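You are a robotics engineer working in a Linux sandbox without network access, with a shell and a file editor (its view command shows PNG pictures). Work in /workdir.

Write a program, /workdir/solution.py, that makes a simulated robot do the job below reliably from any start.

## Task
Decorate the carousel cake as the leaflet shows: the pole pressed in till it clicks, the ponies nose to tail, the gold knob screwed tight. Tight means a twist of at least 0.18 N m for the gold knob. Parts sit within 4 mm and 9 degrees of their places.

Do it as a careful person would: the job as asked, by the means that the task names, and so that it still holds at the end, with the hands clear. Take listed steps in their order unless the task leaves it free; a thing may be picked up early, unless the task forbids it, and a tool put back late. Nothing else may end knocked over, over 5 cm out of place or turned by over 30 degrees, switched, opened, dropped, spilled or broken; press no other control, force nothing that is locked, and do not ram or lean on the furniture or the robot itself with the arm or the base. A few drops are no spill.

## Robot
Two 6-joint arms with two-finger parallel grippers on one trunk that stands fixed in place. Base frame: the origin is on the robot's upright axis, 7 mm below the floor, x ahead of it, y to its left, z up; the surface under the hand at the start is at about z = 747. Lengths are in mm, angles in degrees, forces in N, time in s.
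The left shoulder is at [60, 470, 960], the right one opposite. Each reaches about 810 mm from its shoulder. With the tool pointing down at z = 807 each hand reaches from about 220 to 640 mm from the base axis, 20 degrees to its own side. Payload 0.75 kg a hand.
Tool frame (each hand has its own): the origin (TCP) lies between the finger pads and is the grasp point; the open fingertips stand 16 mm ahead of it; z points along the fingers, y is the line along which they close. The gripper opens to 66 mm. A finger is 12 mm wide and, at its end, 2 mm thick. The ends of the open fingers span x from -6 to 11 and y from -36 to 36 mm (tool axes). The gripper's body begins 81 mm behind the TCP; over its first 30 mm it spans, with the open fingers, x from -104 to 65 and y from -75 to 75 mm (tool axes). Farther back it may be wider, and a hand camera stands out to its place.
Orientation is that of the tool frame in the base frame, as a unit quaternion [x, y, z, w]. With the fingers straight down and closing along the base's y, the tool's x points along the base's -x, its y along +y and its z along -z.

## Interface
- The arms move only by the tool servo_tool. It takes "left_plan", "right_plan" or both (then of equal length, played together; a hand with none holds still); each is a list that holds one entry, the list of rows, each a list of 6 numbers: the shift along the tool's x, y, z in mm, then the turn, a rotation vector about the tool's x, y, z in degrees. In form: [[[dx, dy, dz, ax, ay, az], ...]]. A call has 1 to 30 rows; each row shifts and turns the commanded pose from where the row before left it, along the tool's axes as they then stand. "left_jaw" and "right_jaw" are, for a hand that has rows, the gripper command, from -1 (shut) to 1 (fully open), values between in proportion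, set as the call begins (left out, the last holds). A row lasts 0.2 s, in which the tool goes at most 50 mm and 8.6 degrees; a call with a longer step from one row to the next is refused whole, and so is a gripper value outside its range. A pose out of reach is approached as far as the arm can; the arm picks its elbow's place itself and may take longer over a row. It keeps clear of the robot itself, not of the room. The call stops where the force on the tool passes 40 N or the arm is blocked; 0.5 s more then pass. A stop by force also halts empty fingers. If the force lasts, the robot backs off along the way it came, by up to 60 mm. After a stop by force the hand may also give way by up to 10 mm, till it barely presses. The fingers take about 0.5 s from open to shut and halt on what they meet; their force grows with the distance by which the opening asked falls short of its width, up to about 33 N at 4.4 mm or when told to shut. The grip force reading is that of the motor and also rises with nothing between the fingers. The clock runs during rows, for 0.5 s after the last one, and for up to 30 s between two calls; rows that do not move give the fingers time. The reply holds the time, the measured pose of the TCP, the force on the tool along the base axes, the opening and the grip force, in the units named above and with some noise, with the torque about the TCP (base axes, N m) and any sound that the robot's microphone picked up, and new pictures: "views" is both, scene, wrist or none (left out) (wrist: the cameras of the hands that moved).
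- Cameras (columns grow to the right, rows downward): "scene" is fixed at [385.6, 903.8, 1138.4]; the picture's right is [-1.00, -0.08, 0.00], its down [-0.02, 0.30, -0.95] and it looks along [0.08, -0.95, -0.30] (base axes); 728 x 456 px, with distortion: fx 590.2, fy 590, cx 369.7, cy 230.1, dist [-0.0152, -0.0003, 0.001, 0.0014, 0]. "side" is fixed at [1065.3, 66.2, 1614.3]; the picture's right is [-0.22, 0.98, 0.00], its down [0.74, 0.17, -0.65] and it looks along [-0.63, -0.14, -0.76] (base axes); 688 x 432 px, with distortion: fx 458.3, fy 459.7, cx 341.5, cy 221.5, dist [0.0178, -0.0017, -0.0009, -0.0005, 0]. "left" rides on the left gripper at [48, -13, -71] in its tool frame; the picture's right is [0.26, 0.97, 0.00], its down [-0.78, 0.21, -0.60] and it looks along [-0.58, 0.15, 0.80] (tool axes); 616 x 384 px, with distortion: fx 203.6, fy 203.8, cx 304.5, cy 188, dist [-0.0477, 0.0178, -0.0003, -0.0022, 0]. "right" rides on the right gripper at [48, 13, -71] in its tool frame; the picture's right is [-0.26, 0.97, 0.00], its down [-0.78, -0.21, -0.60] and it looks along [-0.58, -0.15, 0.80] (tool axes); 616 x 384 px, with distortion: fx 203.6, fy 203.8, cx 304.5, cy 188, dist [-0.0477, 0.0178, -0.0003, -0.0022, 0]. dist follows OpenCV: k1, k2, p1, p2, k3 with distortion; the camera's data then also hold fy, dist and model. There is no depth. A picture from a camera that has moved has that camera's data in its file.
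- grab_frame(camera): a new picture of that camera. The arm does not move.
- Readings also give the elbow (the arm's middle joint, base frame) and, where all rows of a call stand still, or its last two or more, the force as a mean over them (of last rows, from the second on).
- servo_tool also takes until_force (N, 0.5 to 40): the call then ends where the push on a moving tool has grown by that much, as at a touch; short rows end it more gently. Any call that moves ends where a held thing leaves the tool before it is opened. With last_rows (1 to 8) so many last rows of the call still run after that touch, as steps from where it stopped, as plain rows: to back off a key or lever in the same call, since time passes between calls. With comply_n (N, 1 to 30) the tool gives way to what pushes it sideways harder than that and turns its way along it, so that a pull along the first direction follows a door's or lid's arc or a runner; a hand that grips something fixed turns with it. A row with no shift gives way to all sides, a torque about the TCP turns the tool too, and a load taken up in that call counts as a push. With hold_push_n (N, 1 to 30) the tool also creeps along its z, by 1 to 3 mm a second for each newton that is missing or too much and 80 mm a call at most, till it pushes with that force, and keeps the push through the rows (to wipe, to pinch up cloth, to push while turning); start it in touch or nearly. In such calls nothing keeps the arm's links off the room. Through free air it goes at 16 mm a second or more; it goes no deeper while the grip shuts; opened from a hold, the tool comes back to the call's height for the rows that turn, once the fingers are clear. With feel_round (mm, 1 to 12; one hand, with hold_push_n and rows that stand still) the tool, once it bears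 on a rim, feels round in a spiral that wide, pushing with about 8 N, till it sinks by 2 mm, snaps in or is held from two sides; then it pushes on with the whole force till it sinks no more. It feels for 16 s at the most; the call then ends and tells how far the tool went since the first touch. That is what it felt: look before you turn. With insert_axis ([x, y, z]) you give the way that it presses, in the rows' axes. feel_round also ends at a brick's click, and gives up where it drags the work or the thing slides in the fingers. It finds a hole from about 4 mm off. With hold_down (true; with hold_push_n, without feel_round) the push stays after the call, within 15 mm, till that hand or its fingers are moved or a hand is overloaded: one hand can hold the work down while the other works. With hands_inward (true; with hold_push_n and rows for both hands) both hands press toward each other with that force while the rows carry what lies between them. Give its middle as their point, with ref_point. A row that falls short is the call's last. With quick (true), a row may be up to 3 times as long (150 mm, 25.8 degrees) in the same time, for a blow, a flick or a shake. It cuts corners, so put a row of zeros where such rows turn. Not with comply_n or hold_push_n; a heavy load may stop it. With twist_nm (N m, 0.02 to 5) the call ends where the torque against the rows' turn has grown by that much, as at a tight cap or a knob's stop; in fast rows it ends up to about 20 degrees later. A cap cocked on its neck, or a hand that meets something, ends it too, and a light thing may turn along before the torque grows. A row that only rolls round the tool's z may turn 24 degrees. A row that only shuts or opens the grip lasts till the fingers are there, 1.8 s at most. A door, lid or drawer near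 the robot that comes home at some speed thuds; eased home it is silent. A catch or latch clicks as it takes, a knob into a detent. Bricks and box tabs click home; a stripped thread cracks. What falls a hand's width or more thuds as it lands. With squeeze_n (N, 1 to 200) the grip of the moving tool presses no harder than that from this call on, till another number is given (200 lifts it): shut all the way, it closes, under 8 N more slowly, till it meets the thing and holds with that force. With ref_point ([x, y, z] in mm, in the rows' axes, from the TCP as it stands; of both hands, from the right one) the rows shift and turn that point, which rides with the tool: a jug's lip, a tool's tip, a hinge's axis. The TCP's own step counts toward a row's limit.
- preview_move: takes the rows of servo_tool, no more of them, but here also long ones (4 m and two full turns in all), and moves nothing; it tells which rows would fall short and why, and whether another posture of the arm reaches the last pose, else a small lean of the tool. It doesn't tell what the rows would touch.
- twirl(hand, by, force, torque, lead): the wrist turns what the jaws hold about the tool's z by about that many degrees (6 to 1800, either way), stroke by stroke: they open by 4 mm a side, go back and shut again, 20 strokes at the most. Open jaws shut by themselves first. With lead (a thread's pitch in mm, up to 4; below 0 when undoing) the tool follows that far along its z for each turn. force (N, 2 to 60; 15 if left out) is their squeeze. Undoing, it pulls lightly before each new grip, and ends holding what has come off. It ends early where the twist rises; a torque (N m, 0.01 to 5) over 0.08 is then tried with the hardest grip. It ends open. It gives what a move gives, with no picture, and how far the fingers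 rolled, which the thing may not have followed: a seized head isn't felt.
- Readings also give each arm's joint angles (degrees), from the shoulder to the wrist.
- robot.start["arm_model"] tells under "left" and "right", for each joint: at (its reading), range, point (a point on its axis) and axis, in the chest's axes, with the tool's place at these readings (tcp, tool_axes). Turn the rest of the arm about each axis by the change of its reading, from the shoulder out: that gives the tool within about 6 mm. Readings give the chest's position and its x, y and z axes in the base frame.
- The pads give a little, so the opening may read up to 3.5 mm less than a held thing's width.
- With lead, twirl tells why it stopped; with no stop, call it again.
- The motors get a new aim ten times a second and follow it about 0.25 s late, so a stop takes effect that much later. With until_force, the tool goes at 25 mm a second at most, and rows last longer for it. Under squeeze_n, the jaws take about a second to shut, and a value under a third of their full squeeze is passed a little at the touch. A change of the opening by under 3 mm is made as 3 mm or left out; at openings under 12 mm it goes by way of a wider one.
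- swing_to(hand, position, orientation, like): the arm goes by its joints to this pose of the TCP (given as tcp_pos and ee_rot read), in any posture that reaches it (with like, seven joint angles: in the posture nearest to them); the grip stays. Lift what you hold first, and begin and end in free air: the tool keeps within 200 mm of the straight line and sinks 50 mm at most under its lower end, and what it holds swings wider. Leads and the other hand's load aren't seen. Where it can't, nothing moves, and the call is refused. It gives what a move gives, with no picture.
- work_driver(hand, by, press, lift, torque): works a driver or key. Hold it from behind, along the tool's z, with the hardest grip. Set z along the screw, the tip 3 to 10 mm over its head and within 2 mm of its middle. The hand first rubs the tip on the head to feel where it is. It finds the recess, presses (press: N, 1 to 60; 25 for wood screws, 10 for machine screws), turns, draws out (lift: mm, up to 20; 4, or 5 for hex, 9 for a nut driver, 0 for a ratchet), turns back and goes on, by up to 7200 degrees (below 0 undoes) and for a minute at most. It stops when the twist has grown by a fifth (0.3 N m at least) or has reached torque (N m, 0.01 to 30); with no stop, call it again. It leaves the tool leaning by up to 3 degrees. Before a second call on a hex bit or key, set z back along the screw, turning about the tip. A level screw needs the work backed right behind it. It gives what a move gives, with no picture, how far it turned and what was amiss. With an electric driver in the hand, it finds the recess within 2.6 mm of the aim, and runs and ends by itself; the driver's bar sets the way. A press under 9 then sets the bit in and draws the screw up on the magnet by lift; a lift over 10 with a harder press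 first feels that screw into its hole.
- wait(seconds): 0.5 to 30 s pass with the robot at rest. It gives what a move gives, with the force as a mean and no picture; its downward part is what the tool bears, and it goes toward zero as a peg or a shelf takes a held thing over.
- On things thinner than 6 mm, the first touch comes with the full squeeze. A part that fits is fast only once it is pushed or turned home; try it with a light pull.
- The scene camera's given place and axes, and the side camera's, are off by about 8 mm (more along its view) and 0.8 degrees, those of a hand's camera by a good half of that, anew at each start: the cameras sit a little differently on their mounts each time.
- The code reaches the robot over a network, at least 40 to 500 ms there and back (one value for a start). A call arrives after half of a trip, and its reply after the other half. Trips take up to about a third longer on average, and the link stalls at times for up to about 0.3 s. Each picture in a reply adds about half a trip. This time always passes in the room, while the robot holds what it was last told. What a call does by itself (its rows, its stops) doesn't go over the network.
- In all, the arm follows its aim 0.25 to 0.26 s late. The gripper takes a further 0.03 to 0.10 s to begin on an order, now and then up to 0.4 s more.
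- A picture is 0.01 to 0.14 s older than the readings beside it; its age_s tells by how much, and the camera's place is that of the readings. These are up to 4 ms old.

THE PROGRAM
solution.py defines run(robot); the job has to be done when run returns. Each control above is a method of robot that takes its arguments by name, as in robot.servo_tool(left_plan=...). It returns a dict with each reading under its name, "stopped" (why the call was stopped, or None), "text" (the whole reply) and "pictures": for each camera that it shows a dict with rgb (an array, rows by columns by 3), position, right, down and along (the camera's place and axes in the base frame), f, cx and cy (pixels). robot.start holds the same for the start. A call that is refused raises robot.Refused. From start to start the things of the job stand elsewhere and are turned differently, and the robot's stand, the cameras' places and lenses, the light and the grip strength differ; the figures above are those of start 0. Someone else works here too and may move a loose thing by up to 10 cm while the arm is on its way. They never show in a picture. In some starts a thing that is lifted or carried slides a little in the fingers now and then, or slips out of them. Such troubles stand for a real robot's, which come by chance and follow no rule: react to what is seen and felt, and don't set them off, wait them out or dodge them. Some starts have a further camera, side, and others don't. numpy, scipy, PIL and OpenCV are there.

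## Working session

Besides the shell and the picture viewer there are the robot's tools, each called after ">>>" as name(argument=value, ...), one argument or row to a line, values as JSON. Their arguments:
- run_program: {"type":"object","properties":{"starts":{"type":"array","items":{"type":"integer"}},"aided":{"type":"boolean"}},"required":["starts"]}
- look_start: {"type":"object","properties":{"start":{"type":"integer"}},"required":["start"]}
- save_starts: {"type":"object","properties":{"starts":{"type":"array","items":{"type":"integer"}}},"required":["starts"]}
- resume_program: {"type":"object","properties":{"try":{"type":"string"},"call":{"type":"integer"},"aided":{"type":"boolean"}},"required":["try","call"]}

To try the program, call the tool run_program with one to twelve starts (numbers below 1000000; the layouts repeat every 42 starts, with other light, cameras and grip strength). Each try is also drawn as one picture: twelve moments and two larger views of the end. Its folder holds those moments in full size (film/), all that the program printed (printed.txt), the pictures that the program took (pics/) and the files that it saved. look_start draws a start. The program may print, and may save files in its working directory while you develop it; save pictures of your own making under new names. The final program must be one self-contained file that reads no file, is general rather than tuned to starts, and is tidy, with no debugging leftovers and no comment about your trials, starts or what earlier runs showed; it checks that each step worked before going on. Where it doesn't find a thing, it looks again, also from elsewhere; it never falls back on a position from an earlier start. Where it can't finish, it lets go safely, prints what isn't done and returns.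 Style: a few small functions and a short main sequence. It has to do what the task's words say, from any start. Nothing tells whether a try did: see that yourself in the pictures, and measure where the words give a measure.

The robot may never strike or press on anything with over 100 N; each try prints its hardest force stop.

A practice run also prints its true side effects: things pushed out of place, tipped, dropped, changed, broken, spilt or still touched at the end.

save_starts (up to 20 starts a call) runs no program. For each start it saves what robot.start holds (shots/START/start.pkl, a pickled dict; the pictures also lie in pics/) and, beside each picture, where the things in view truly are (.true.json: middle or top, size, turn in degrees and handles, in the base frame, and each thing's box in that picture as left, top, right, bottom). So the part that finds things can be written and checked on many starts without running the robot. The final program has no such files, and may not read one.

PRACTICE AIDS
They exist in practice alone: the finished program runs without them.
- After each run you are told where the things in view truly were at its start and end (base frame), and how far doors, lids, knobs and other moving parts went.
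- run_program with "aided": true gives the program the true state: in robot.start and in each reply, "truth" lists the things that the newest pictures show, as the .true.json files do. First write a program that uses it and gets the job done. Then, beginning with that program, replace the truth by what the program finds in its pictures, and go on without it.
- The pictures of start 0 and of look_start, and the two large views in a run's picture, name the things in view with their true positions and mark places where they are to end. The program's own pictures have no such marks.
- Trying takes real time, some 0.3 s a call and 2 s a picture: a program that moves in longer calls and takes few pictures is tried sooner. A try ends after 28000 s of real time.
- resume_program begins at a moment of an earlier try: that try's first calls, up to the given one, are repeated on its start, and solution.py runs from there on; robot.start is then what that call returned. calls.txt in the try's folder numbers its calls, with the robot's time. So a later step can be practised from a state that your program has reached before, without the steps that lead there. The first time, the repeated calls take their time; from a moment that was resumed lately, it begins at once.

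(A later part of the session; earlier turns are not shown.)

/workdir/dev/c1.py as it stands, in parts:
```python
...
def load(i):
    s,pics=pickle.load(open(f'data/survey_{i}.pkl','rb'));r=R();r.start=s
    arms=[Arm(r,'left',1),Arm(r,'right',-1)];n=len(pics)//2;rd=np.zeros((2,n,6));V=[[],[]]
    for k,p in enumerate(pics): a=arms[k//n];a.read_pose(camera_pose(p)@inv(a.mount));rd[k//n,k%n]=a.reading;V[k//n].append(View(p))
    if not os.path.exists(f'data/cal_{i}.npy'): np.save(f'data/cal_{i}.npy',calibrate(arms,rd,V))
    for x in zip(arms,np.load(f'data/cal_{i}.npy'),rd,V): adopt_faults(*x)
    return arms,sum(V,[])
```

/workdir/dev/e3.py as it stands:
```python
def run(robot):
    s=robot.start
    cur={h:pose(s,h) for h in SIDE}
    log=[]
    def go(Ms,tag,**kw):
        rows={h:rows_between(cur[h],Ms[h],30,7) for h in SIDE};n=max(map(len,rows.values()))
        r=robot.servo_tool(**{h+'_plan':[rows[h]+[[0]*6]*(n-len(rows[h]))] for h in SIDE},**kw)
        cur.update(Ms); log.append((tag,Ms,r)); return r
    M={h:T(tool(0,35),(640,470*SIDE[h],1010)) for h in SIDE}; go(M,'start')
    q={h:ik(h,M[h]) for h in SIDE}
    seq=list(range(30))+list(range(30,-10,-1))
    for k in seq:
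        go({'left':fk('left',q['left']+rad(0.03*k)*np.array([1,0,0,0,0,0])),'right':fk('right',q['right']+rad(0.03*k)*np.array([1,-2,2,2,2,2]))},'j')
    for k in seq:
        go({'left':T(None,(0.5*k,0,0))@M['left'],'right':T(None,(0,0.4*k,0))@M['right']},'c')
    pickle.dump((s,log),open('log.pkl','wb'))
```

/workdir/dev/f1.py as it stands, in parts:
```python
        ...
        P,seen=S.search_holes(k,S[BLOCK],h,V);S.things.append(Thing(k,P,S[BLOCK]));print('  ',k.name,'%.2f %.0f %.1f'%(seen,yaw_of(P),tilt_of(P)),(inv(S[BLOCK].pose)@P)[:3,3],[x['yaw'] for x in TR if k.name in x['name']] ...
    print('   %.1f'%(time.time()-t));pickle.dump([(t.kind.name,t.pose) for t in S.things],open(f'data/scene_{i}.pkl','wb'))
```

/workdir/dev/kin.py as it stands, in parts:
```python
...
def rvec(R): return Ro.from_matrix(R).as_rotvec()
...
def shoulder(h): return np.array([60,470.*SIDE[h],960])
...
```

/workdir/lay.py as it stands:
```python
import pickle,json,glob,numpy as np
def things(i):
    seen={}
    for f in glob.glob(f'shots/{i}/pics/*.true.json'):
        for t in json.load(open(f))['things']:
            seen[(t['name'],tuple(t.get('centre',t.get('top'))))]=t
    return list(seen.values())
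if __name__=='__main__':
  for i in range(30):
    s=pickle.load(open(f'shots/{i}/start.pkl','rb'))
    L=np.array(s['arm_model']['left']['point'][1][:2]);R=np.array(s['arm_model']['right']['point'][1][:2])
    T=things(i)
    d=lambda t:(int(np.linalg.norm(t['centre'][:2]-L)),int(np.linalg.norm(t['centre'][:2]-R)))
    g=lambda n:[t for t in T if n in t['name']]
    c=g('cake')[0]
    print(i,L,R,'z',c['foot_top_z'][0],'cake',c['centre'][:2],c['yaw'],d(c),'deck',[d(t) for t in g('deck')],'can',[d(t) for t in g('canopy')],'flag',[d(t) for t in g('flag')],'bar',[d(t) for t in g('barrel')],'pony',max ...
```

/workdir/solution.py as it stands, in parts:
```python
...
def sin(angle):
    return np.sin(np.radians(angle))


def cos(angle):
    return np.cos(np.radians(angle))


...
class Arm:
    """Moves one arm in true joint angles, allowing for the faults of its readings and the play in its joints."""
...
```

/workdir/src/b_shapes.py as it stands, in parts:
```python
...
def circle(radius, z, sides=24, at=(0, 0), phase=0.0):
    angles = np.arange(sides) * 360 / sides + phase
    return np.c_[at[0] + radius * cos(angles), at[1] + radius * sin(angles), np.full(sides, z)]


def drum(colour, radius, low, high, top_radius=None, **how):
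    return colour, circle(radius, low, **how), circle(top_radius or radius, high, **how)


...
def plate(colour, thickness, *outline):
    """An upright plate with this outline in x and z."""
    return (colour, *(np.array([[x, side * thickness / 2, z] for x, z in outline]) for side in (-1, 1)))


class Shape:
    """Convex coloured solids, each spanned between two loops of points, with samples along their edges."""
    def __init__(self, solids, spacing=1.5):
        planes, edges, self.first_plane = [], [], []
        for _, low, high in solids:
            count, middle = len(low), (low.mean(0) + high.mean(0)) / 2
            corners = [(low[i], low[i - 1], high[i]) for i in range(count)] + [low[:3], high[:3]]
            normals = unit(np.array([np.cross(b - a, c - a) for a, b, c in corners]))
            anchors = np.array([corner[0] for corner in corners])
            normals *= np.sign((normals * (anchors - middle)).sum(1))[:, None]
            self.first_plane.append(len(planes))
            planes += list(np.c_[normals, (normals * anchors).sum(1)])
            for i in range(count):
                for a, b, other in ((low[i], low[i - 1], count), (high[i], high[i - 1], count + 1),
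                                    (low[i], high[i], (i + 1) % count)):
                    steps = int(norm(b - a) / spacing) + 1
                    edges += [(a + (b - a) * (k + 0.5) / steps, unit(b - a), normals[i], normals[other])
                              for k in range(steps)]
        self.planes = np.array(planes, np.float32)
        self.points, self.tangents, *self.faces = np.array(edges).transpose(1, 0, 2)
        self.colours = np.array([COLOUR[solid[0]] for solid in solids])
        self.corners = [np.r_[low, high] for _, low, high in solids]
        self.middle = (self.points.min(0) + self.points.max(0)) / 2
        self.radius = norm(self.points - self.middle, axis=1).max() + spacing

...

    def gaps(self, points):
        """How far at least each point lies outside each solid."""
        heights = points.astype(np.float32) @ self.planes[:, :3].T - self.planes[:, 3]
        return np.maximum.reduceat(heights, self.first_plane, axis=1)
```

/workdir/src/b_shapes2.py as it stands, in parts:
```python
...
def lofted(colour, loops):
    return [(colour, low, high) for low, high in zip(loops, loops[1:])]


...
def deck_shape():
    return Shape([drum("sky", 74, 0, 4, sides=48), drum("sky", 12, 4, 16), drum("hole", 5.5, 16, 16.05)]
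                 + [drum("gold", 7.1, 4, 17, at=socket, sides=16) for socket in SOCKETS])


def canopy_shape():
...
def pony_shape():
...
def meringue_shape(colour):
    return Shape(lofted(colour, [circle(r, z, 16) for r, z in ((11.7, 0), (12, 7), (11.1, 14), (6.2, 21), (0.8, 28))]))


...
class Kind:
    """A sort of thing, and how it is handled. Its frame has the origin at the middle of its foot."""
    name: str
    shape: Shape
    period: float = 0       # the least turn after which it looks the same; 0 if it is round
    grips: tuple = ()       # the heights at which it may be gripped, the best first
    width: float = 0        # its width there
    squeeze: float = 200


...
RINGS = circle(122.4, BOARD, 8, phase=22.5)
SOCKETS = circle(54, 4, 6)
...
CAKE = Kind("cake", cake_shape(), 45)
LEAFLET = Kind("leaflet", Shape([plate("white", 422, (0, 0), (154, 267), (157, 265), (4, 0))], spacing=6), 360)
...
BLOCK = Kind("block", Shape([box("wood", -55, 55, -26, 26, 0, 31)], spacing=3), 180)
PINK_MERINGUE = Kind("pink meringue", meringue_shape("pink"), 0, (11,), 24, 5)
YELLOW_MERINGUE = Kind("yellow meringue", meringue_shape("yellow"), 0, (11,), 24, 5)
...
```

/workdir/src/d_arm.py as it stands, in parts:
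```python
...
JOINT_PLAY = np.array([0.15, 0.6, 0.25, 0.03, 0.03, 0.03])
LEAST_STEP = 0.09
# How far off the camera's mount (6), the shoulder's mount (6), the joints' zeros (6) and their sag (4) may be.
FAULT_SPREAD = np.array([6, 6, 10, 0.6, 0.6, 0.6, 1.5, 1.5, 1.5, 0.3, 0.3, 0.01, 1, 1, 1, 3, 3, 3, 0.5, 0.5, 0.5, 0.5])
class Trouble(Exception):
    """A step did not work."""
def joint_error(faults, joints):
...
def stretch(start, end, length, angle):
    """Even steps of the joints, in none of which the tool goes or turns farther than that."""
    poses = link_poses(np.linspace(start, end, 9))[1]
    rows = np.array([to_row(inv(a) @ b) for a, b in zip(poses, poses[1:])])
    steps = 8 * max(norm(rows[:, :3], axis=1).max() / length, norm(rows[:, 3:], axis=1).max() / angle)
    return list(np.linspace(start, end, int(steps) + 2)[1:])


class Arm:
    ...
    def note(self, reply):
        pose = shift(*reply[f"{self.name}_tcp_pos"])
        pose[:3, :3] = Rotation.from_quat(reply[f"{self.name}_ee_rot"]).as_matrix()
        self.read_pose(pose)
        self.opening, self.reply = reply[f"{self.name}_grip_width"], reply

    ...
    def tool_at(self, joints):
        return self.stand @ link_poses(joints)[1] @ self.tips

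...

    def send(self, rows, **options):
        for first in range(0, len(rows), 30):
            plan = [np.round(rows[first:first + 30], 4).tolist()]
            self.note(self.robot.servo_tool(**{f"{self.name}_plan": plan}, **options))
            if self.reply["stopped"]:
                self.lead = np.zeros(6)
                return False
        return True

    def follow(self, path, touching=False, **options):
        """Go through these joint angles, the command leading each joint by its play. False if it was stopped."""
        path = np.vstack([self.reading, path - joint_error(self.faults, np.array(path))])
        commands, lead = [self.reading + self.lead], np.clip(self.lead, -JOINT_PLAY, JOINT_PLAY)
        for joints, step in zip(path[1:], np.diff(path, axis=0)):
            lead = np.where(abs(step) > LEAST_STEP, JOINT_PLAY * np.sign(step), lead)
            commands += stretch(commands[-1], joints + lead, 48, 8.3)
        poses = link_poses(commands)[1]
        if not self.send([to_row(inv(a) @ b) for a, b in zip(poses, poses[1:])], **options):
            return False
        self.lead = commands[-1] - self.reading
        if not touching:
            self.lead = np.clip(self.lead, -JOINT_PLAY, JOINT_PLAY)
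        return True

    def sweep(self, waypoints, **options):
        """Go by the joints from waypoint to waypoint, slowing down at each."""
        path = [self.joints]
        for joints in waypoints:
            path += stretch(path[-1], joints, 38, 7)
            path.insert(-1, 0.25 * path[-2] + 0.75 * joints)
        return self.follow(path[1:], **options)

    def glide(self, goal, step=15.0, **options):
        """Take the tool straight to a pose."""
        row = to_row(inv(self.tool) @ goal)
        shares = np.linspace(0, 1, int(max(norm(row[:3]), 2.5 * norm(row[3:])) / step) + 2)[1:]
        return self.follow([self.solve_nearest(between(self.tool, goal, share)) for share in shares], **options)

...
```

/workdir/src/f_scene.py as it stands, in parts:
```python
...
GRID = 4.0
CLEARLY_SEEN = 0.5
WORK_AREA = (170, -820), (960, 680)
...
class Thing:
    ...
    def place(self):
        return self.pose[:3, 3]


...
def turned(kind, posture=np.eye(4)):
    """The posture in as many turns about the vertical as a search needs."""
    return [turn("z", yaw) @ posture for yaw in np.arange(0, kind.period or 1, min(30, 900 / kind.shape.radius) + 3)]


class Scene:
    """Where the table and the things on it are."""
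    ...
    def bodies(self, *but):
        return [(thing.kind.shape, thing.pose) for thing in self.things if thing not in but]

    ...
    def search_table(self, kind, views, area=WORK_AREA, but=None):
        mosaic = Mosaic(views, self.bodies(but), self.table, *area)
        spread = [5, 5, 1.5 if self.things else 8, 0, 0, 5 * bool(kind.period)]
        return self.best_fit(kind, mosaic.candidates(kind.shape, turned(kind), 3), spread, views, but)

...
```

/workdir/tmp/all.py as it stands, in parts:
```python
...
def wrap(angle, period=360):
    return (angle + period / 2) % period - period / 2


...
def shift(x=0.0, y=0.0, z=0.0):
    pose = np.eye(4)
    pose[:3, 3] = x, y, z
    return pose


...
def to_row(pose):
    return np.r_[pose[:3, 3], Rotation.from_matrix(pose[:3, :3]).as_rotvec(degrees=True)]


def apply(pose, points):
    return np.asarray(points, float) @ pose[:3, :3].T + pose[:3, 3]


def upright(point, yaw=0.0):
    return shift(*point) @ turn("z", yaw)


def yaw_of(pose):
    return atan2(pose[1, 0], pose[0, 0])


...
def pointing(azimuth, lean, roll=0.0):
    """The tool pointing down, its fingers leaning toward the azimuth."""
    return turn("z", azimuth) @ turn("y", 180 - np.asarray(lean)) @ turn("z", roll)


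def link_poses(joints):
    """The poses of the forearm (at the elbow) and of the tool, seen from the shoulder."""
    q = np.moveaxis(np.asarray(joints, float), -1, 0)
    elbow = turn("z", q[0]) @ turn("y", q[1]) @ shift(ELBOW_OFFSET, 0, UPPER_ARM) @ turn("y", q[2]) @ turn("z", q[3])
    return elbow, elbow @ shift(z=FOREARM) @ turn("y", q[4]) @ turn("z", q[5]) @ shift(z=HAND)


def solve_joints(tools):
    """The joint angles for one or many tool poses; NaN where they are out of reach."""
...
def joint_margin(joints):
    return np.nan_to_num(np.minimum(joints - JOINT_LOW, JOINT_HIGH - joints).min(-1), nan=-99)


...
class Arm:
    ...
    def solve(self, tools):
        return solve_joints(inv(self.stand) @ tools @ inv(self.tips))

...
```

```bash
cd /workdir && python - <<'E'
p='src/b_shapes2.py';s=open(p).read()
s=s.replace("""    return Shape(lofted(colour, [circle(r, z, 16) for r, z in ((11.7, 0), (12, 7), (11.1, 14), (6.2, 21), (0.8, 28))]))""","""    return Shape(lofted(colour, [circle(r, z, 16) for r, z in ((11, 0), (12, 7), (11.1, 15), (6.2, 22), (0.8, 29))]))""")
s=s.replace("""    grips: tuple = ()       # the heights at which it may be gripped, the best first
    width: float = 0        # its width there
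""","""    grips: tuple = ()       # the heights down to which the fingertips may reach to grip it, the best first
    width: float = 0        # its width there
    depth: float = 0        # how far it goes into or onto its place
""")
a=s.index("PINK_MERINGUE =")
s=s[:a]+'''PINK_MERINGUE = Kind("pink meringue", meringue_shape("pink"), 0, (5.5,), 24, 3, 5)
YELLOW_MERINGUE = Kind("yellow meringue", meringue_shape("yellow"), 0, (5.5,), 24, 3, 5)
POLE = Kind("pole", Shape([drum("white", 5, 0, 170), drum("white", 12, 22, 34)]), 0, (38, 60, 90, 120, 152), 10, 22)
DECK = Kind("deck", deck_shape(), 60, (6.5,), 24, 136)
BARREL = Kind("barrel", Shape([drum("white", 15, 0, 72), drum("hole", 5.5, -0.05, 72.05)]
                              + [drum("gold", 15.1, z - 1.3, z + 1.3) for z in (6.5, 36, 65.5)]), 0, (50, 36), 30, 120)
PINK_PONY = Kind("pink pony", pony_shape(), 360, (64,), 5, 13)
WHITE_PONY = Kind("white pony", pony_shape(), 360, (64,), 5, 13)
CANOPY = Kind("canopy", canopy_shape(), 45, (24,), 24, 48)
KNOB = Kind("knob", Shape([drum("gold", 13.8, 0, 13.5), drum("gold", 8, 13.5, 27.5)]), 0, (4,), 27, 12)
FLAG = Kind("flag", Shape([drum("white", 2.5, 0, 54, sides=12), plate("blue", 2, (2, 34), (27, 44), (2, 54))]),
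            360, (36,), 5, 14)
'''
open(p,'w').write(s)
p='src/b_shapes.py';s=open(p).read()
s=s.replace("""        self.middle = (self.points.min(0) + self.points.max(0)) / 2
""","""        self.middle, self.size = (self.points.min(0) + self.points.max(0)) / 2, np.ptp(self.points, axis=0)
""")
a=s.index("    def gaps")
s=s[:a]+'''    def gaps(self, points, limit):
        """For each solid, how far at least all the points lie outside it, up to the limit."""
        points = points[(abs(points - self.middle) < self.size / 2 + limit).all(1)].astype(np.float32)
        heights = self.planes[:, :3] @ points.T - self.planes[:, 3:]
        return np.array([part.max(0).min(initial=limit) for part in np.split(heights, self.first_plane[1:])])
'''
open(p,'w').write(s)
p='src/f_scene.py';s=open(p).read()
s=s.replace("CLEARLY_SEEN = 0.5","CLEARLY_SEEN = 0.58").replace("turned(kind), 3)","turned(kind), 6)")
open(p,'w').write(s)
E
cat > src/g_plan.py <<'E'


# ---------------------------------------------------------------- planning

PAD = np.array([2.25, 0.0, 11.0])
TURN_STEP = 7.5
AZIMUTHS, LEANS = np.arange(0, 360, TURN_STEP), np.arange(-21, 71, 7)


def crowding(bodies, points, table, margin):
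    """A cost that is 0 while the bodies keep that margin from the points and the table, and great if they touch."""
    gaps = np.concatenate([np.r_[shape.gaps(apply(inv(pose), points), margin),
                                 min((shape.points @ pose[2, :3]).min() + pose[2, 3] - table, margin)]
                           for shape, pose in bodies])
    return ((1 - gaps / margin) ** 2).sum() + 10 * np.maximum(1 - gaps, 0).sum()


def strain(joints):
    """A cost for joint angles near or past their limits."""
    margin = joint_margin(joints)
    return np.where(margin < 0, np.inf, (np.maximum(20 - margin, 0) / 12) ** 2 + (joints[..., 3] / 150) ** 2)


@lru_cache(maxsize=None)
def grips_on(kind):
    """The tool's poses in the frame of a gripped thing, by height, lean and azimuth."""
    return np.array([[shift(z=height + 5 * cos(lean) + 5 * abs(sin(lean))) @ pointing(AZIMUTHS, lean) @ shift(*-PAD)
                      for lean in LEANS] for height in kind.grips])


def grip_costs(scene, arm, thing, pose, rise, spare):
    """How awkward each grip is on the thing at that pose and risen above it, the fingers opening by spare."""
    tools = pose @ grips_on(thing.kind)
    joints = arm.solve(tools)
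    costs = np.maximum(strain(joints), strain(arm.solve(shift(z=rise) @ tools)))
    points = np.concatenate([apply(at, shape.cloud) for shape, at in scene.bodies(thing) + [(thing.kind.shape, pose)]])
    points = points[norm(points - pose[:3, 3], axis=1) < 380]
    for index in zip(*np.nonzero(np.isfinite(costs))):
        costs[index] += crowding(arm.bodies(joints[index], thing.kind.width + spare), points, scene.table, 12)
    return costs + ((LEANS[:, None] - 15) / 60) ** 2 + 0.2 * np.arange(len(costs))[:, None, None]
E
cat > dev/scenes.py <<'E'
import sys,os;sys.path.insert(0,'.')
from dev.lib import *
import dev.lib as L
from lay import things as truth
KINDS={k.name:k for k in vars(L).values() if isinstance(k,Kind)}
class R: pass
r=R();r.start=pickle.load(open('/workdir/shots/0/start.pkl','rb'));ARMS=[Arm(r,'left',1),Arm(r,'right',-1)]
def scene(i):
    S=Scene()
    if os.path.exists(f'data/scene_{i}.pkl'): S.things=[Thing(KINDS[n],p) for n,p in pickle.load(open(f'data/scene_{i}.pkl','rb'))]
    else:
        for t in truth(i):
            k=[k for n,k in KINDS.items() if n in t['name'].replace(' sugar','')][0];S.things.append(Thing(k,upright([*t['centre'][:2],t['foot_top_z'][0]],t['yaw'])@shift(-12*(k is FLAG))))
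        S.things.append(Thing(LEAFLET,upright(S[CAKE].place+[215,0,0])))
        if any(t.kind is FLAG for t in S.things):
            S.things+=[Thing(BLOCK,upright(S[FLAG].place+[-28,0,-4])),Thing(POLE,upright(S[FLAG].place+[-56,0,5]))]
    S.table=S[CAKE].place[2];S[CAKE].pose=upright(S[CAKE].place,wrap(yaw_of(S[CAKE].pose),45));return S
E
cat > dev/p1.py <<'E'
import sys;sys.path.insert(0,'.')
from dev.scenes import *
def f(c): return '%4.1f@%-2d'%(min(c.min(),99),LEANS[np.unravel_index(c.argmin(),c.shape)[1]]) if c.min()<1e5 else '  --   '
for i in map(int,sys.argv[1:]):
    S=scene(i);C=S[CAKE].pose;t0=time.time();m=Thing(PINK_MERINGUE,C)
    print(i,C[:3,3],'rings',*[f(np.minimum(*[grip_costs(S,a,m,C@shift(*RINGS[k]),20,6) for a in ARMS])) for k in (1,0,7,6)],end=' ')
    for kind,z in((POLE,68),(DECK,102),(BARREL,118),(PINK_PONY,0),(CANOPY,190),(KNOB,226),(FLAG,240)):
        if kind is PINK_PONY:
            print('\n     pony',end=' ');P=[Thing(kind,C@shift(z=102)@upright(SOCKETS[k],60*k+90)) for k in range(6)];S.things+=P
            for t in P: print(f(grip_costs(S,ARMS[1],t,t.pose,20,8)),end=' ')
            continue
        t=next((t for t in S.things if t.kind is kind),None);a=ARMS[kind is BARREL];known=t is not None
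        if not known: t=Thing(kind,C);S.things.append(t)
        G=C@shift(z=z);c=grip_costs(S,a,t,G,kind.depth+8,8)
        if known:
            p=grip_costs(S,a,t,t.pose,30,14);c=np.min([p+np.roll(c,k,-1) for k in range(0,48,int(kind.period/7.5) or 1)],0)
        print(kind.name,f(c),end=' ');t.pose=G
    print('%.0fs'%(time.time()-t0))
E
export OMP_NUM_THREADS=1; python dev/p1.py $(seq 0 14) > tmp/1.txt & python dev/p1.py $(seq 15 29) > tmp/2.txt; wait; cat tmp/1.txt tmp/2.txt
```

```text
0 [466.41   8.22 749.06] rings  1.8@28 18.4@49  5.2@49  1.7@21 pole  2.5@35 deck  3.4@28 barrel  2.7@35 
     pony  1.6@35  2.5@35  1.6@42  1.5@14  1.6@21  1.5@21 canopy  2.9@35 knob  2.8@28 flag  2.9@42 5s
1 [431.2   29.65 728.46] rings  1.7@21  4.1@49  5.1@42  1.7@21 pole  2.6@35 deck  3.5@28 barrel  2.8@35 
     pony  1.6@28  2.4@35  1.6@42  1.5@14  1.5@14  1.5@21 canopy  2.9@21 knob  2.8@28 flag  2.3@28 6s
2 [ 475.26 -193.84  746.18] rings  5.0@7   5.9@7   2.6@35  1.6@21 pole  6.9@70 deck   --    barrel  2.2@14 
     pony  1.5@21  1.5@14  1.5@14  1.5@14  1.5@14  1.5@21 canopy   --    knob   --    flag   --    5s
3 [455.74  52.87 746.98] rings  1.6@14  3.6@49 80.8@56  2.0@28 pole  2.5@35 deck  3.5@28 barrel  3.0@42 
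     pony  1.8@42  5.7@42  1.7@42  1.5@21  1.7@21  1.6@28 canopy  2.9@21 knob  2.6@21 flag  2.3@28 5s
4 [ 467.83 -150.59  737.32] rings  3.6@49 68.0@14  2.9@42  1.7@14 pole  4.5@56 deck  6.9@56 barrel  2.2@7  
     pony  1.5@21  1.6@21  1.5@14  1.5@14  1.5@14  1.5@21 canopy  5.0@63 knob  4.6@56 flag   --    5s
5 [ 476.67 -125.03  737.95] rings  3.4@49 99.0@-21  3.0@42  1.7@7  pole  3.6@49 deck  6.6@49 barrel  2.4@21 
     pony  1.5@21  1.7@21  1.5@14  1.5@14  1.5@14  1.5@21 canopy  4.1@56 knob  5.9@56 flag  4.3@63 5s
6 [497.02 -19.5  737.36] rings  2.0@35 88.4@56 34.5@56  2.0@21 pole  2.5@35 deck  4.4@42 barrel  2.8@35 
     pony  1.7@35  2.5@35  1.6@28  1.5@14  1.6@21  1.5@21 canopy  3.1@42 knob  2.9@35 flag  3.1@49 4s
7 [466.76 -69.26 743.4 ] rings  2.0@35 88.4@56  4.0@42  1.7@14 pole  2.6@35 deck  4.1@42 barrel  2.5@21 
     pony  1.5@21  1.9@35  1.5@21  1.5@14  1.5@14  1.5@21 canopy  3.2@42 knob  3.3@42 flag  3.4@49 5s
8 [434.47 -33.96 733.82] rings  1.7@28  4.3@49  4.5@42  1.7@14 pole  2.5@35 deck  3.4@28 barrel  2.8@35 
     pony  1.5@21  1.9@35  1.5@21  1.5@14  1.5@14  1.5@21 canopy  3.1@28 knob   --    flag  2.9@42 5s
9 [ 461.8  -122.17  735.88] rings  3.2@49 99.0@-21  2.7@35  1.6@21 pole  3.2@49 deck  6.9@49 barrel  2.3@14 
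     pony  1.5@21  1.7@28  1.5@14  1.5@14  1.5@14  1.5@21 canopy  4.1@56 knob  5.6@49 flag   --    5s
10 [ 481.66 -113.73  746.12] rings  2.6@42 99.0@35  3.8@42  1.6@14 pole  3.5@49 deck  5.5@49 barrel  2.4@21 
     pony  1.5@21  1.8@21  1.5@14  1.5@14  1.5@14  1.5@21 canopy  4.0@56 knob  5.1@49 flag   --    4s
11 [424.78   2.28 731.6 ] rings  1.7@21  4.0@49  4.2@42  1.7@21 pole  2.5@35 deck  3.6@28 barrel  2.5@28 
     pony  1.6@28  2.3@42  1.6@28  1.5@14  1.5@14  1.5@21 canopy  2.9@21 knob  2.5@21 flag  2.5@35 5s
12 [487.  26. 747.] rings  1.8@28 30.2@63 34.4@56  2.3@28 pole  2.5@35 deck  3.4@28 barrel  2.9@42 
     pony  1.8@42  5.5@42  1.7@42  1.5@21  1.7@21  1.6@28 canopy  3.0@35 knob  1.5@28 flag  2.6@35 4s
13 [494.  36. 748.] rings  1.8@28 30.1@63 81.3@56  2.4@28 pole  2.4@35 deck  3.4@28 barrel  3.3@42 
     pony  1.9@42  7.7@42  1.8@42  1.6@28  1.7@21  1.7@35 canopy  3.0@35 knob  1.5@28 flag   --    3s
14 [ 460. -101.  732.] rings  2.5@42 99.0@-21  3.0@42  1.7@21 pole  2.9@42 deck  4.7@42 barrel  2.4@21 
     pony  1.5@21  1.7@21  1.5@14  1.5@14  1.5@14  1.5@21 canopy  3.4@49 knob  1.8@49 flag   --    5s
15 [495. -78. 749.] rings  3.0@49 99.0@35  3.6@42  1.7@14 pole  2.8@42 deck  5.0@49 barrel  2.6@28 
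     pony  1.6@21  2.0@42  1.6@21  1.5@14  1.5@14  1.5@21 canopy  3.6@49 knob  1.7@49 flag  6.3@63 4s
16 [414.  40. 742.] rings  1.6@7   2.9@35  4.9@42  1.8@21 pole  2.5@35 deck  3.4@28 barrel  2.7@35 
     pony  1.6@35  2.4@35  1.6@42  1.5@14  1.5@14  1.5@21 canopy  2.9@14 knob  1.4@14 flag  2.3@21 6s
17 [488. -27. 741.] rings  1.9@35 30.7@63 34.4@56  2.0@21 pole  2.5@35 deck  4.1@42 barrel  3.8@42 
     pony  1.7@35  2.3@42  1.6@28  1.5@14  1.6@21  1.5@21 canopy  3.1@42 knob  1.6@35 flag  6.1@42 4s
18 [437. -78. 748.] rings  1.9@35 86.8@49  2.7@35  1.6@21 pole  2.5@35 deck  4.2@42 barrel  2.3@21 
     pony  1.5@21  1.8@28  1.5@14  1.5@14  1.5@14  1.5@21 canopy  3.1@42 knob  1.6@42 flag  4.4@49 5s
19 [ 429. -101.  733.] rings  2.0@35 68.2@14  2.7@35  1.7@21 pole  2.7@42 deck  4.3@42 barrel  2.3@7  
     pony  1.5@21  1.6@21  1.5@14  1.5@14  1.5@14  1.5@14 canopy  3.2@42 knob  1.7@42 flag   --    6s
20 [483.   9. 734.] rings  1.8@28  6.4@63 81.5@56  2.3@28 pole  2.5@35 deck  3.6@28 barrel  2.7@35 
     pony  1.8@42  3.1@49  1.6@42  1.5@21  1.6@14  1.6@28 canopy  3.0@35 knob  1.5@28 flag  2.9@42 4s
21 [448. -73. 746.] rings  1.9@35 86.6@49  3.2@42  1.6@14 pole  2.5@35 deck  4.1@42 barrel  2.4@21 
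     pony  1.5@21  1.8@28  1.5@14  1.5@14  1.5@14  1.5@21 canopy  3.2@42 knob  1.6@42 flag  5.3@63 5s
22 [ 489. -128.  731.] rings  3.1@42 99.0@35  4.7@42  1.7@14 pole  4.2@49 deck  8.1@56 barrel  2.3@14 
     pony  1.5@21  1.7@21  1.5@14  1.5@14  1.5@14  1.5@21 canopy  4.3@56 knob  2.1@56 flag   --    5s
23 [498. -91. 745.] rings  2.5@42 99.0@35 12.2@56  1.7@21 pole  3.2@49 deck  4.8@49 barrel  2.5@28 
     pony  1.6@28  1.9@35  1.5@21  1.5@14  1.5@14  1.5@21 canopy  3.9@49 knob  1.9@49 flag   --    4s
24 [503.  16. 739.] rings  2.1@35 99.0@42 80.9@56  2.1@28 pole  2.4@35 deck  3.8@28 barrel  2.9@42 
     pony  1.8@42  5.6@42  1.7@42  1.5@21  1.7@21  1.6@28 canopy  3.0@35 knob  1.5@28 flag  5.3@49 3s
25 [499.  18. 746.] rings  2.1@42 99.0@49 12.8@56  2.2@-21 pole  2.5@35 deck  3.5@28 barrel  3.0@42 
     pony  1.8@42  5.6@42  1.8@42  1.6@28  1.7@21  1.6@28 canopy  3.0@35 knob  1.5@28 flag   --    3s
26 [474. -89. 734.] rings  2.0@35 87.1@49 16.5@49  1.9@7  pole  3.0@42 deck  4.5@42 barrel  2.7@35 
     pony  1.5@21  1.7@28  1.5@14  1.5@14  1.5@14  1.5@21 canopy  3.4@49 knob  1.8@49 flag  5.2@56 4s
27 [ 500. -104.  742.] rings  2.7@42 99.0@35  9.2@63  1.8@21 pole  3.5@49 deck  6.0@49 barrel  2.4@21 
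     pony  1.5@21  1.8@28  1.5@14  1.5@14  1.5@14  1.5@21 canopy  4.0@56 knob  2.0@56 flag   --    4s
28 [525. -13. 735.] rings  2.4@42 99.0@63 99.0@49  2.4@35 pole  2.5@35 deck  4.2@42 barrel  3.0@42 
     pony  1.8@42  4.7@63  1.7@42  1.5@21  1.6@14  1.6@28 canopy  3.2@42 knob  1.6@42 flag  4.4@49 3s
29 [504. -33. 748.] rings  2.1@42 99.0@49 33.9@56  2.1@28 pole  2.5@35 deck  4.1@42 barrel  2.7@35 
     pony  1.7@35  2.4@35  1.6@28  1.5@14  1.6@21  1.5@21 canopy  3.2@42 knob  1.6@42 flag  3.2@49 4s
```

```bash
cd /workdir && cat dev/stiff.py | head -40; python dev/stiff.py 2>&1 | tail -20; head -8 runs/009_start0/calls.txt | cut -c1-200; nproc
```

```text
import sys;sys.path.insert(0,'.')
from dev.lib import *
import dev.kin as kin
def jac(sh,q):
    M=link_poses(sh,q)[1];J=[]
    for e in np.eye(6):
        N=link_poses(sh,q+e*.01)[1];J.append(np.r_[(N-M)[:3,3]/1000,kin.rvec(N[:3,:3]@M[:3,:3].T)]/np.radians(.01))
    return np.array(J)
s,log=pickle.load(open('runs/006_start0/log.pkl','rb'))
ps=[]
for hh in ('left','right'):
  sh=kin.shoulder(hh);D=[]
  for h,M,r in log:
    if h!=hh: continue
    q=solve_joints(sh,kin.pose(r,h));c=solve_joints(sh,M);tau=jac(sh,q)@np.r_[r[h+'_force'],r[h+'_wrist_torque']]
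    D.append(np.r_[q,c-q,tau,r[h+'_force']])
  D=np.array(D);print(np.c_[np.r_[np.zeros((1,6)),np.diff(D[:,:6],axis=0)].round(),D[:,6:]])
print(log[3][2]['text'])
Traceback (most recent call last):
  File "/workdir/dev/stiff.py", line 15, in <module>
    q=solve_joints(sh,kin.pose(r,h));c=solve_joints(sh,M);tau=jac(sh,q)@np.r_[r[h+'_force'],r[h+'_wrist_torque']]
TypeError: solve_joints() takes 1 positional argument but 2 were given
1 6.8 s servo_tool
2 8.3 s servo_tool
3 10.1 s servo_tool
4 11.4 s wait
5 11.6 s grab_frame
6 15.0 s servo_tool
7 16.2 s wait
8 16.5 s grab_frame
2
```

```bash
cd /workdir && cat > dev/stiff.py <<'E'
import sys;sys.path.insert(0,'.')
from dev.lib import *
import dev.kin as kin
def jac(q):
    M=link_poses(q)[1];J=[]
    for e in np.eye(6):
        N=link_poses(q+e*.01)[1];J.append(np.r_[(N-M)[:3,3]/1000,kin.rvec(N[:3,:3]@M[:3,:3].T)]/np.radians(.01))
    return np.array(J)
s,log=pickle.load(open('runs/006_start0/log.pkl','rb'))
for hh in ('left','right'):
  sh=shift(*-kin.shoulder(hh));D=[]
  for h,M,r in log:
    if h!=hh: continue
    q=solve_joints(sh@kin.pose(r,h));c=solve_joints(sh@M);tau=jac(q)@np.r_[r[h+'_force'],r[h+'_wrist_torque']]
    D.append(np.r_[c-q,tau])
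  D=np.array(D);D=D[np.isfinite(D).all(1)];print(np.median(abs(D),0),[np.corrcoef(D[:,i],D[:,6+i])[0,1].round(2) for i in range(6)],np.median(abs(D[:,6:]),0)/np.radians(np.median(abs(D[:,:6]),0)))
print(log[3][2]['text'],log[3][2].keys())
E
python dev/stiff.py
```

```text
[0.13 0.58 0.53 0.5  0.27 0.42 0.39 0.59 2.95 0.16 2.07 0.1 ] [np.float64(-0.08), np.float64(0.23), np.float64(-0.45), np.float64(-0.15), np.float64(-0.08), np.float64(-0.6)] [169.29  58.55 316.3   17.91 437.4   13.25]
[0.16 0.59 0.55 0.39 0.32 0.31 0.38 1.14 3.25 0.11 2.46 0.07] [np.float64(-0.1), np.float64(0.12), np.float64(-0.29), np.float64(0.34), np.float64(0.04), np.float64(-0.77)] [139.43 110.32 341.22  16.02 447.25  13.35]
t: 10.2
left_tcp_pos: [392.0, 73.3, 941.5]
left_ee_rot: [0.565, 0.804, -0.064, 0.173]
left_force: [-7.0, 8.7, -2.7]
left_mean force: [-6.92, 8.24, -1.76]
left_wrist_torque: [-0.08, -0.1, -0.13]
left_grip_width: 65.9
left_grip_force: 0.0
left_joint angles: [49.2, 20.4, 0.0, 87.7, 2.9, 50.9, -22.4]
left_elbow: [165.1, 349.0, 1221.1]
right_tcp_pos: [303.6, -287.8, 1113.0]
right_ee_rot: [-0.002, 1.0, -0.005, -0.008]
right_force: [1.9, 1.2, 2.4]
right_mean force: [2.17, 1.3, 2.06]
right_wrist_torque: [-0.01, 0.11, 0.04]
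right_grip_width: 65.9
right_grip_force: 0.0
right_joint angles: [36.7, -9.0, 0.0, 90.0, 0.1, 100.2, 36.6]
right_elbow: [70.0, -462.9, 1266.0]
left joints allow a turn about the tool's z of: [150.0, -190.0]
chest position: [-0.1, -0.1, 960.0]
chest axes: [[1.0, 0.0, 0.0], [0.0, 1.0, 0.0], [0.0, 0.0, 1.0]] dict_keys(['stopped', 'text', 't', 'left_tcp_pos', 'left_ee_rot', 'left_force', 'left_mean force', 'left_wrist_torque', 'left_grip_width', 'left_grip_force', 'left_joint angles', 'left_elbow', 'right_tcp_pos', 'right_ee_rot', 'right_force', 'right_mean force', 'right_wrist_torque', 'right_grip_width', 'right_grip_force', 'right_joint angles', 'right_elbow', "left joints allow a turn about the tool's z of", 'chest position', 'chest axes', 'pictures'])
```

```bash
cd /workdir && python - <<'E'
p='src/d_arm.py';s=open(p).read()
s=s.replace("LEAST_STEP = 0.09\n","JOINT_STIFFNESS = np.array([150, 265, 227, 15, 37, 12])\nLEAST_STEP = 0.09\n")
a=s.index("    def send(");b=s.index("    def sweep(")
s=s[:a]+'''    def send(self, rows, **options):
        for first in range(0, len(rows), 30):
            plan = [np.round(rows[first:first + 30], 4).tolist()]
            self.note(self.robot.servo_tool(**{f"{self.name}_plan": plan}, **options))
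            if self.reply["stopped"]:
                self.lead = np.zeros(6)
                raise Trouble(f"the {self.name} arm was stopped: {self.reply['stopped']}")

    def give(self):
        """How far each joint gives way for each newton with which the tool presses down."""
        heights = self.tool_at(self.joints + np.eye(7, 6) * 0.01)[:, 2, 3] / 1000
        return np.degrees((heights[6] - heights[:6]) / np.radians(0.01) / JOINT_STIFFNESS)

    def follow(self, path, push=0.0, **options):
        """Go through these joint angles, the command leading each joint by its play and by a downward push."""
        path = np.vstack([self.reading, path - joint_error(self.faults, np.array(path))])
        commands, lead = [self.reading + self.lead], np.clip(self.lead, -JOINT_PLAY, JOINT_PLAY)
        for joints, step in zip(path[1:] + push * self.give(), np.diff(path, axis=0)):
            lead = np.where(abs(step) > LEAST_STEP, JOINT_PLAY * np.sign(step), lead)
            commands += stretch(commands[-1], joints + lead, 48, 8.3)
        poses = link_poses(commands)[1]
        self.send([to_row(inv(a) @ b) for a, b in zip(poses, poses[1:])], **options)
        self.lead = commands[-1] - self.reading

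'''+s[b:]
s=s.replace("return self.follow(path[1:], **options)","self.follow(path[1:], **options)").replace("return self.follow([self.solve","self.follow([self.solve")
open(p,'w').write(s)
E
grep -n "lead" dev/e3.py dev/e4.py | head -20; sed -n 1,60p dev/e4.py
```

```text
sys.path.insert(0,'/workdir')
def run(robot):
    from dev.cal import cam,se3
    V0,_,x=pickle.load(open('/workdir/runs/006_start0/cal.pkl','rb'))
    X={'left':V0[0]['X'],'right':V0[-1]['X']};Y={'left':x[:14],'right':x[14:28]}
    s=robot.start; cur={h:ik(h,pose(s,h)) for h in SIDE}; last=[s]; V=[]
    def dq(h,q): y=Y[h];a=np.sin(q[1]+q[2]);return rad(y[6:12]+[0,y[12]*(np.sin(q[1]+.2)+.6*a-1.2),y[13]*(a-1),0,0,0])
    def true(h): q=ik(h,pose(last[0],h)); return fk(h,q+dq(h,q))
    def goq(h,qs,**kw):
        rows=[]
        for q in qs: rows+=rows_between(fk(h,cur[h]),fk(h,q),45,8);cur[h]=q
        while rows:
            r=robot.servo_tool(**{h+'_plan':[rows[:30]]},**kw);rows=rows[30:];last[0]=r
            if any('reach' in k for k in r) or r['stopped']: print('TROUBLE',r['text'])
    def go(h,M,lin=False):
        q=ik(h,M);q=q-dq(h,q)
        if not okq(q): print('bad q',deg(q))
        goq(h,[q] if lin else np.linspace(cur[h],q,int(deg(abs(q-cur[h]).max())/4)+2)[1:])
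    def settle(h,M):
        for i in range(12):
            e=M[:3,3]-true(h)[:3,3]
            if norm(e*[1,1,.4])<.6: break
            goq(h,[ik(h,T(None,e*.9)@fk(h,cur[h]))])
        print('settled',i,e)
    def jaw(h,w,**kw):
        last[0]=r=robot.servo_tool(**{h+'_plan':[[[0]*6]*2],h+'_jaw':w/33-1},**kw);print('jaw',w,r[h+'_grip_width'],r[h+'_grip_force'],r['t'],[k for k in r if 'sound' in k or 'heard' in k])
    def snap(h):
        last[0]=robot.wait(seconds=.5)
        r=robot.grab_frame(camera=h);c=r['pictures'][h];v=dict(h=h,c=c,X=X[h],q=ik(h,campose(c)@inv(X[h])),tools={k:true(k) for k in SIDE},r=last[0]);v['C']=cam(x,v);V.append(v)
        if len(V)==1: print(r.keys())
    def look(h,at,az,el,dist,lift=18):
        d=lambda e:np.array([np.cos(rad(az))*np.cos(rad(e)),np.sin(rad(az))*np.cos(rad(e)),-np.sin(rad(e))])
        a=d(el-lift);rt=np.array([-np.sin(rad(az)),np.cos(rad(az)),0])
        go(h,T(np.array([rt,np.cross(a,rt),a]).T,np.array(at)-dist*d(el))@inv(X[h]))
    L,R='left','right';z=748
    look(R,(380,40,990),90,15,220,15)
    for az in (0,-45,-90,-180):
        go(L,T(tool(az,0),(380,40,920)));snap(R)
    jaw(L,0);go(L,T(tool(0,0),(380,40,920)));snap(L);go(L,T(tool(-90,0),(380,40,920)));snap(R);jaw(L,40)
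    def pick(h,p,az,tilt,up):
        M=T(tool(az,tilt),p);go(h,T(None,(0,0,up))@M);go(h,T(None,(0,0,30))@M,True);snap(h);go(h,M,True);settle(h,M);snap(h);jaw(h,0);go(h,T(None,(0,0,up))@M,True);return M
    def put(h,M,up):
        go(h,T(None,(0,0,up))@M);go(h,T(None,(0,0,34))@M,True);settle(h,T(None,(0,0,34))@M);go(h,M,True);jaw(h,40);go(h,T(None,(0,0,up))@M,True)
    look(R,(420,20,990),60,10,150,15)
    go(L,T(tool(-45,10),(380,200,1040)))
    for p,az,up,zs in [((499.5,383.5,z+165),-10,100,(1100,1000)),((683,340,z+26),-15,260,(1000,1060)),((545,255,z+22),-40,260,(1010,1070))]:
        M=pick(L,p,az,30,up)
        for zz in zs: go(L,T(tool(-45,30),(420,20+40*(p[0]==545),zz)));snap(R)
        snap(L);put(L,M,up)
    pickle.dump(V,open('views.pkl','wb'))
```

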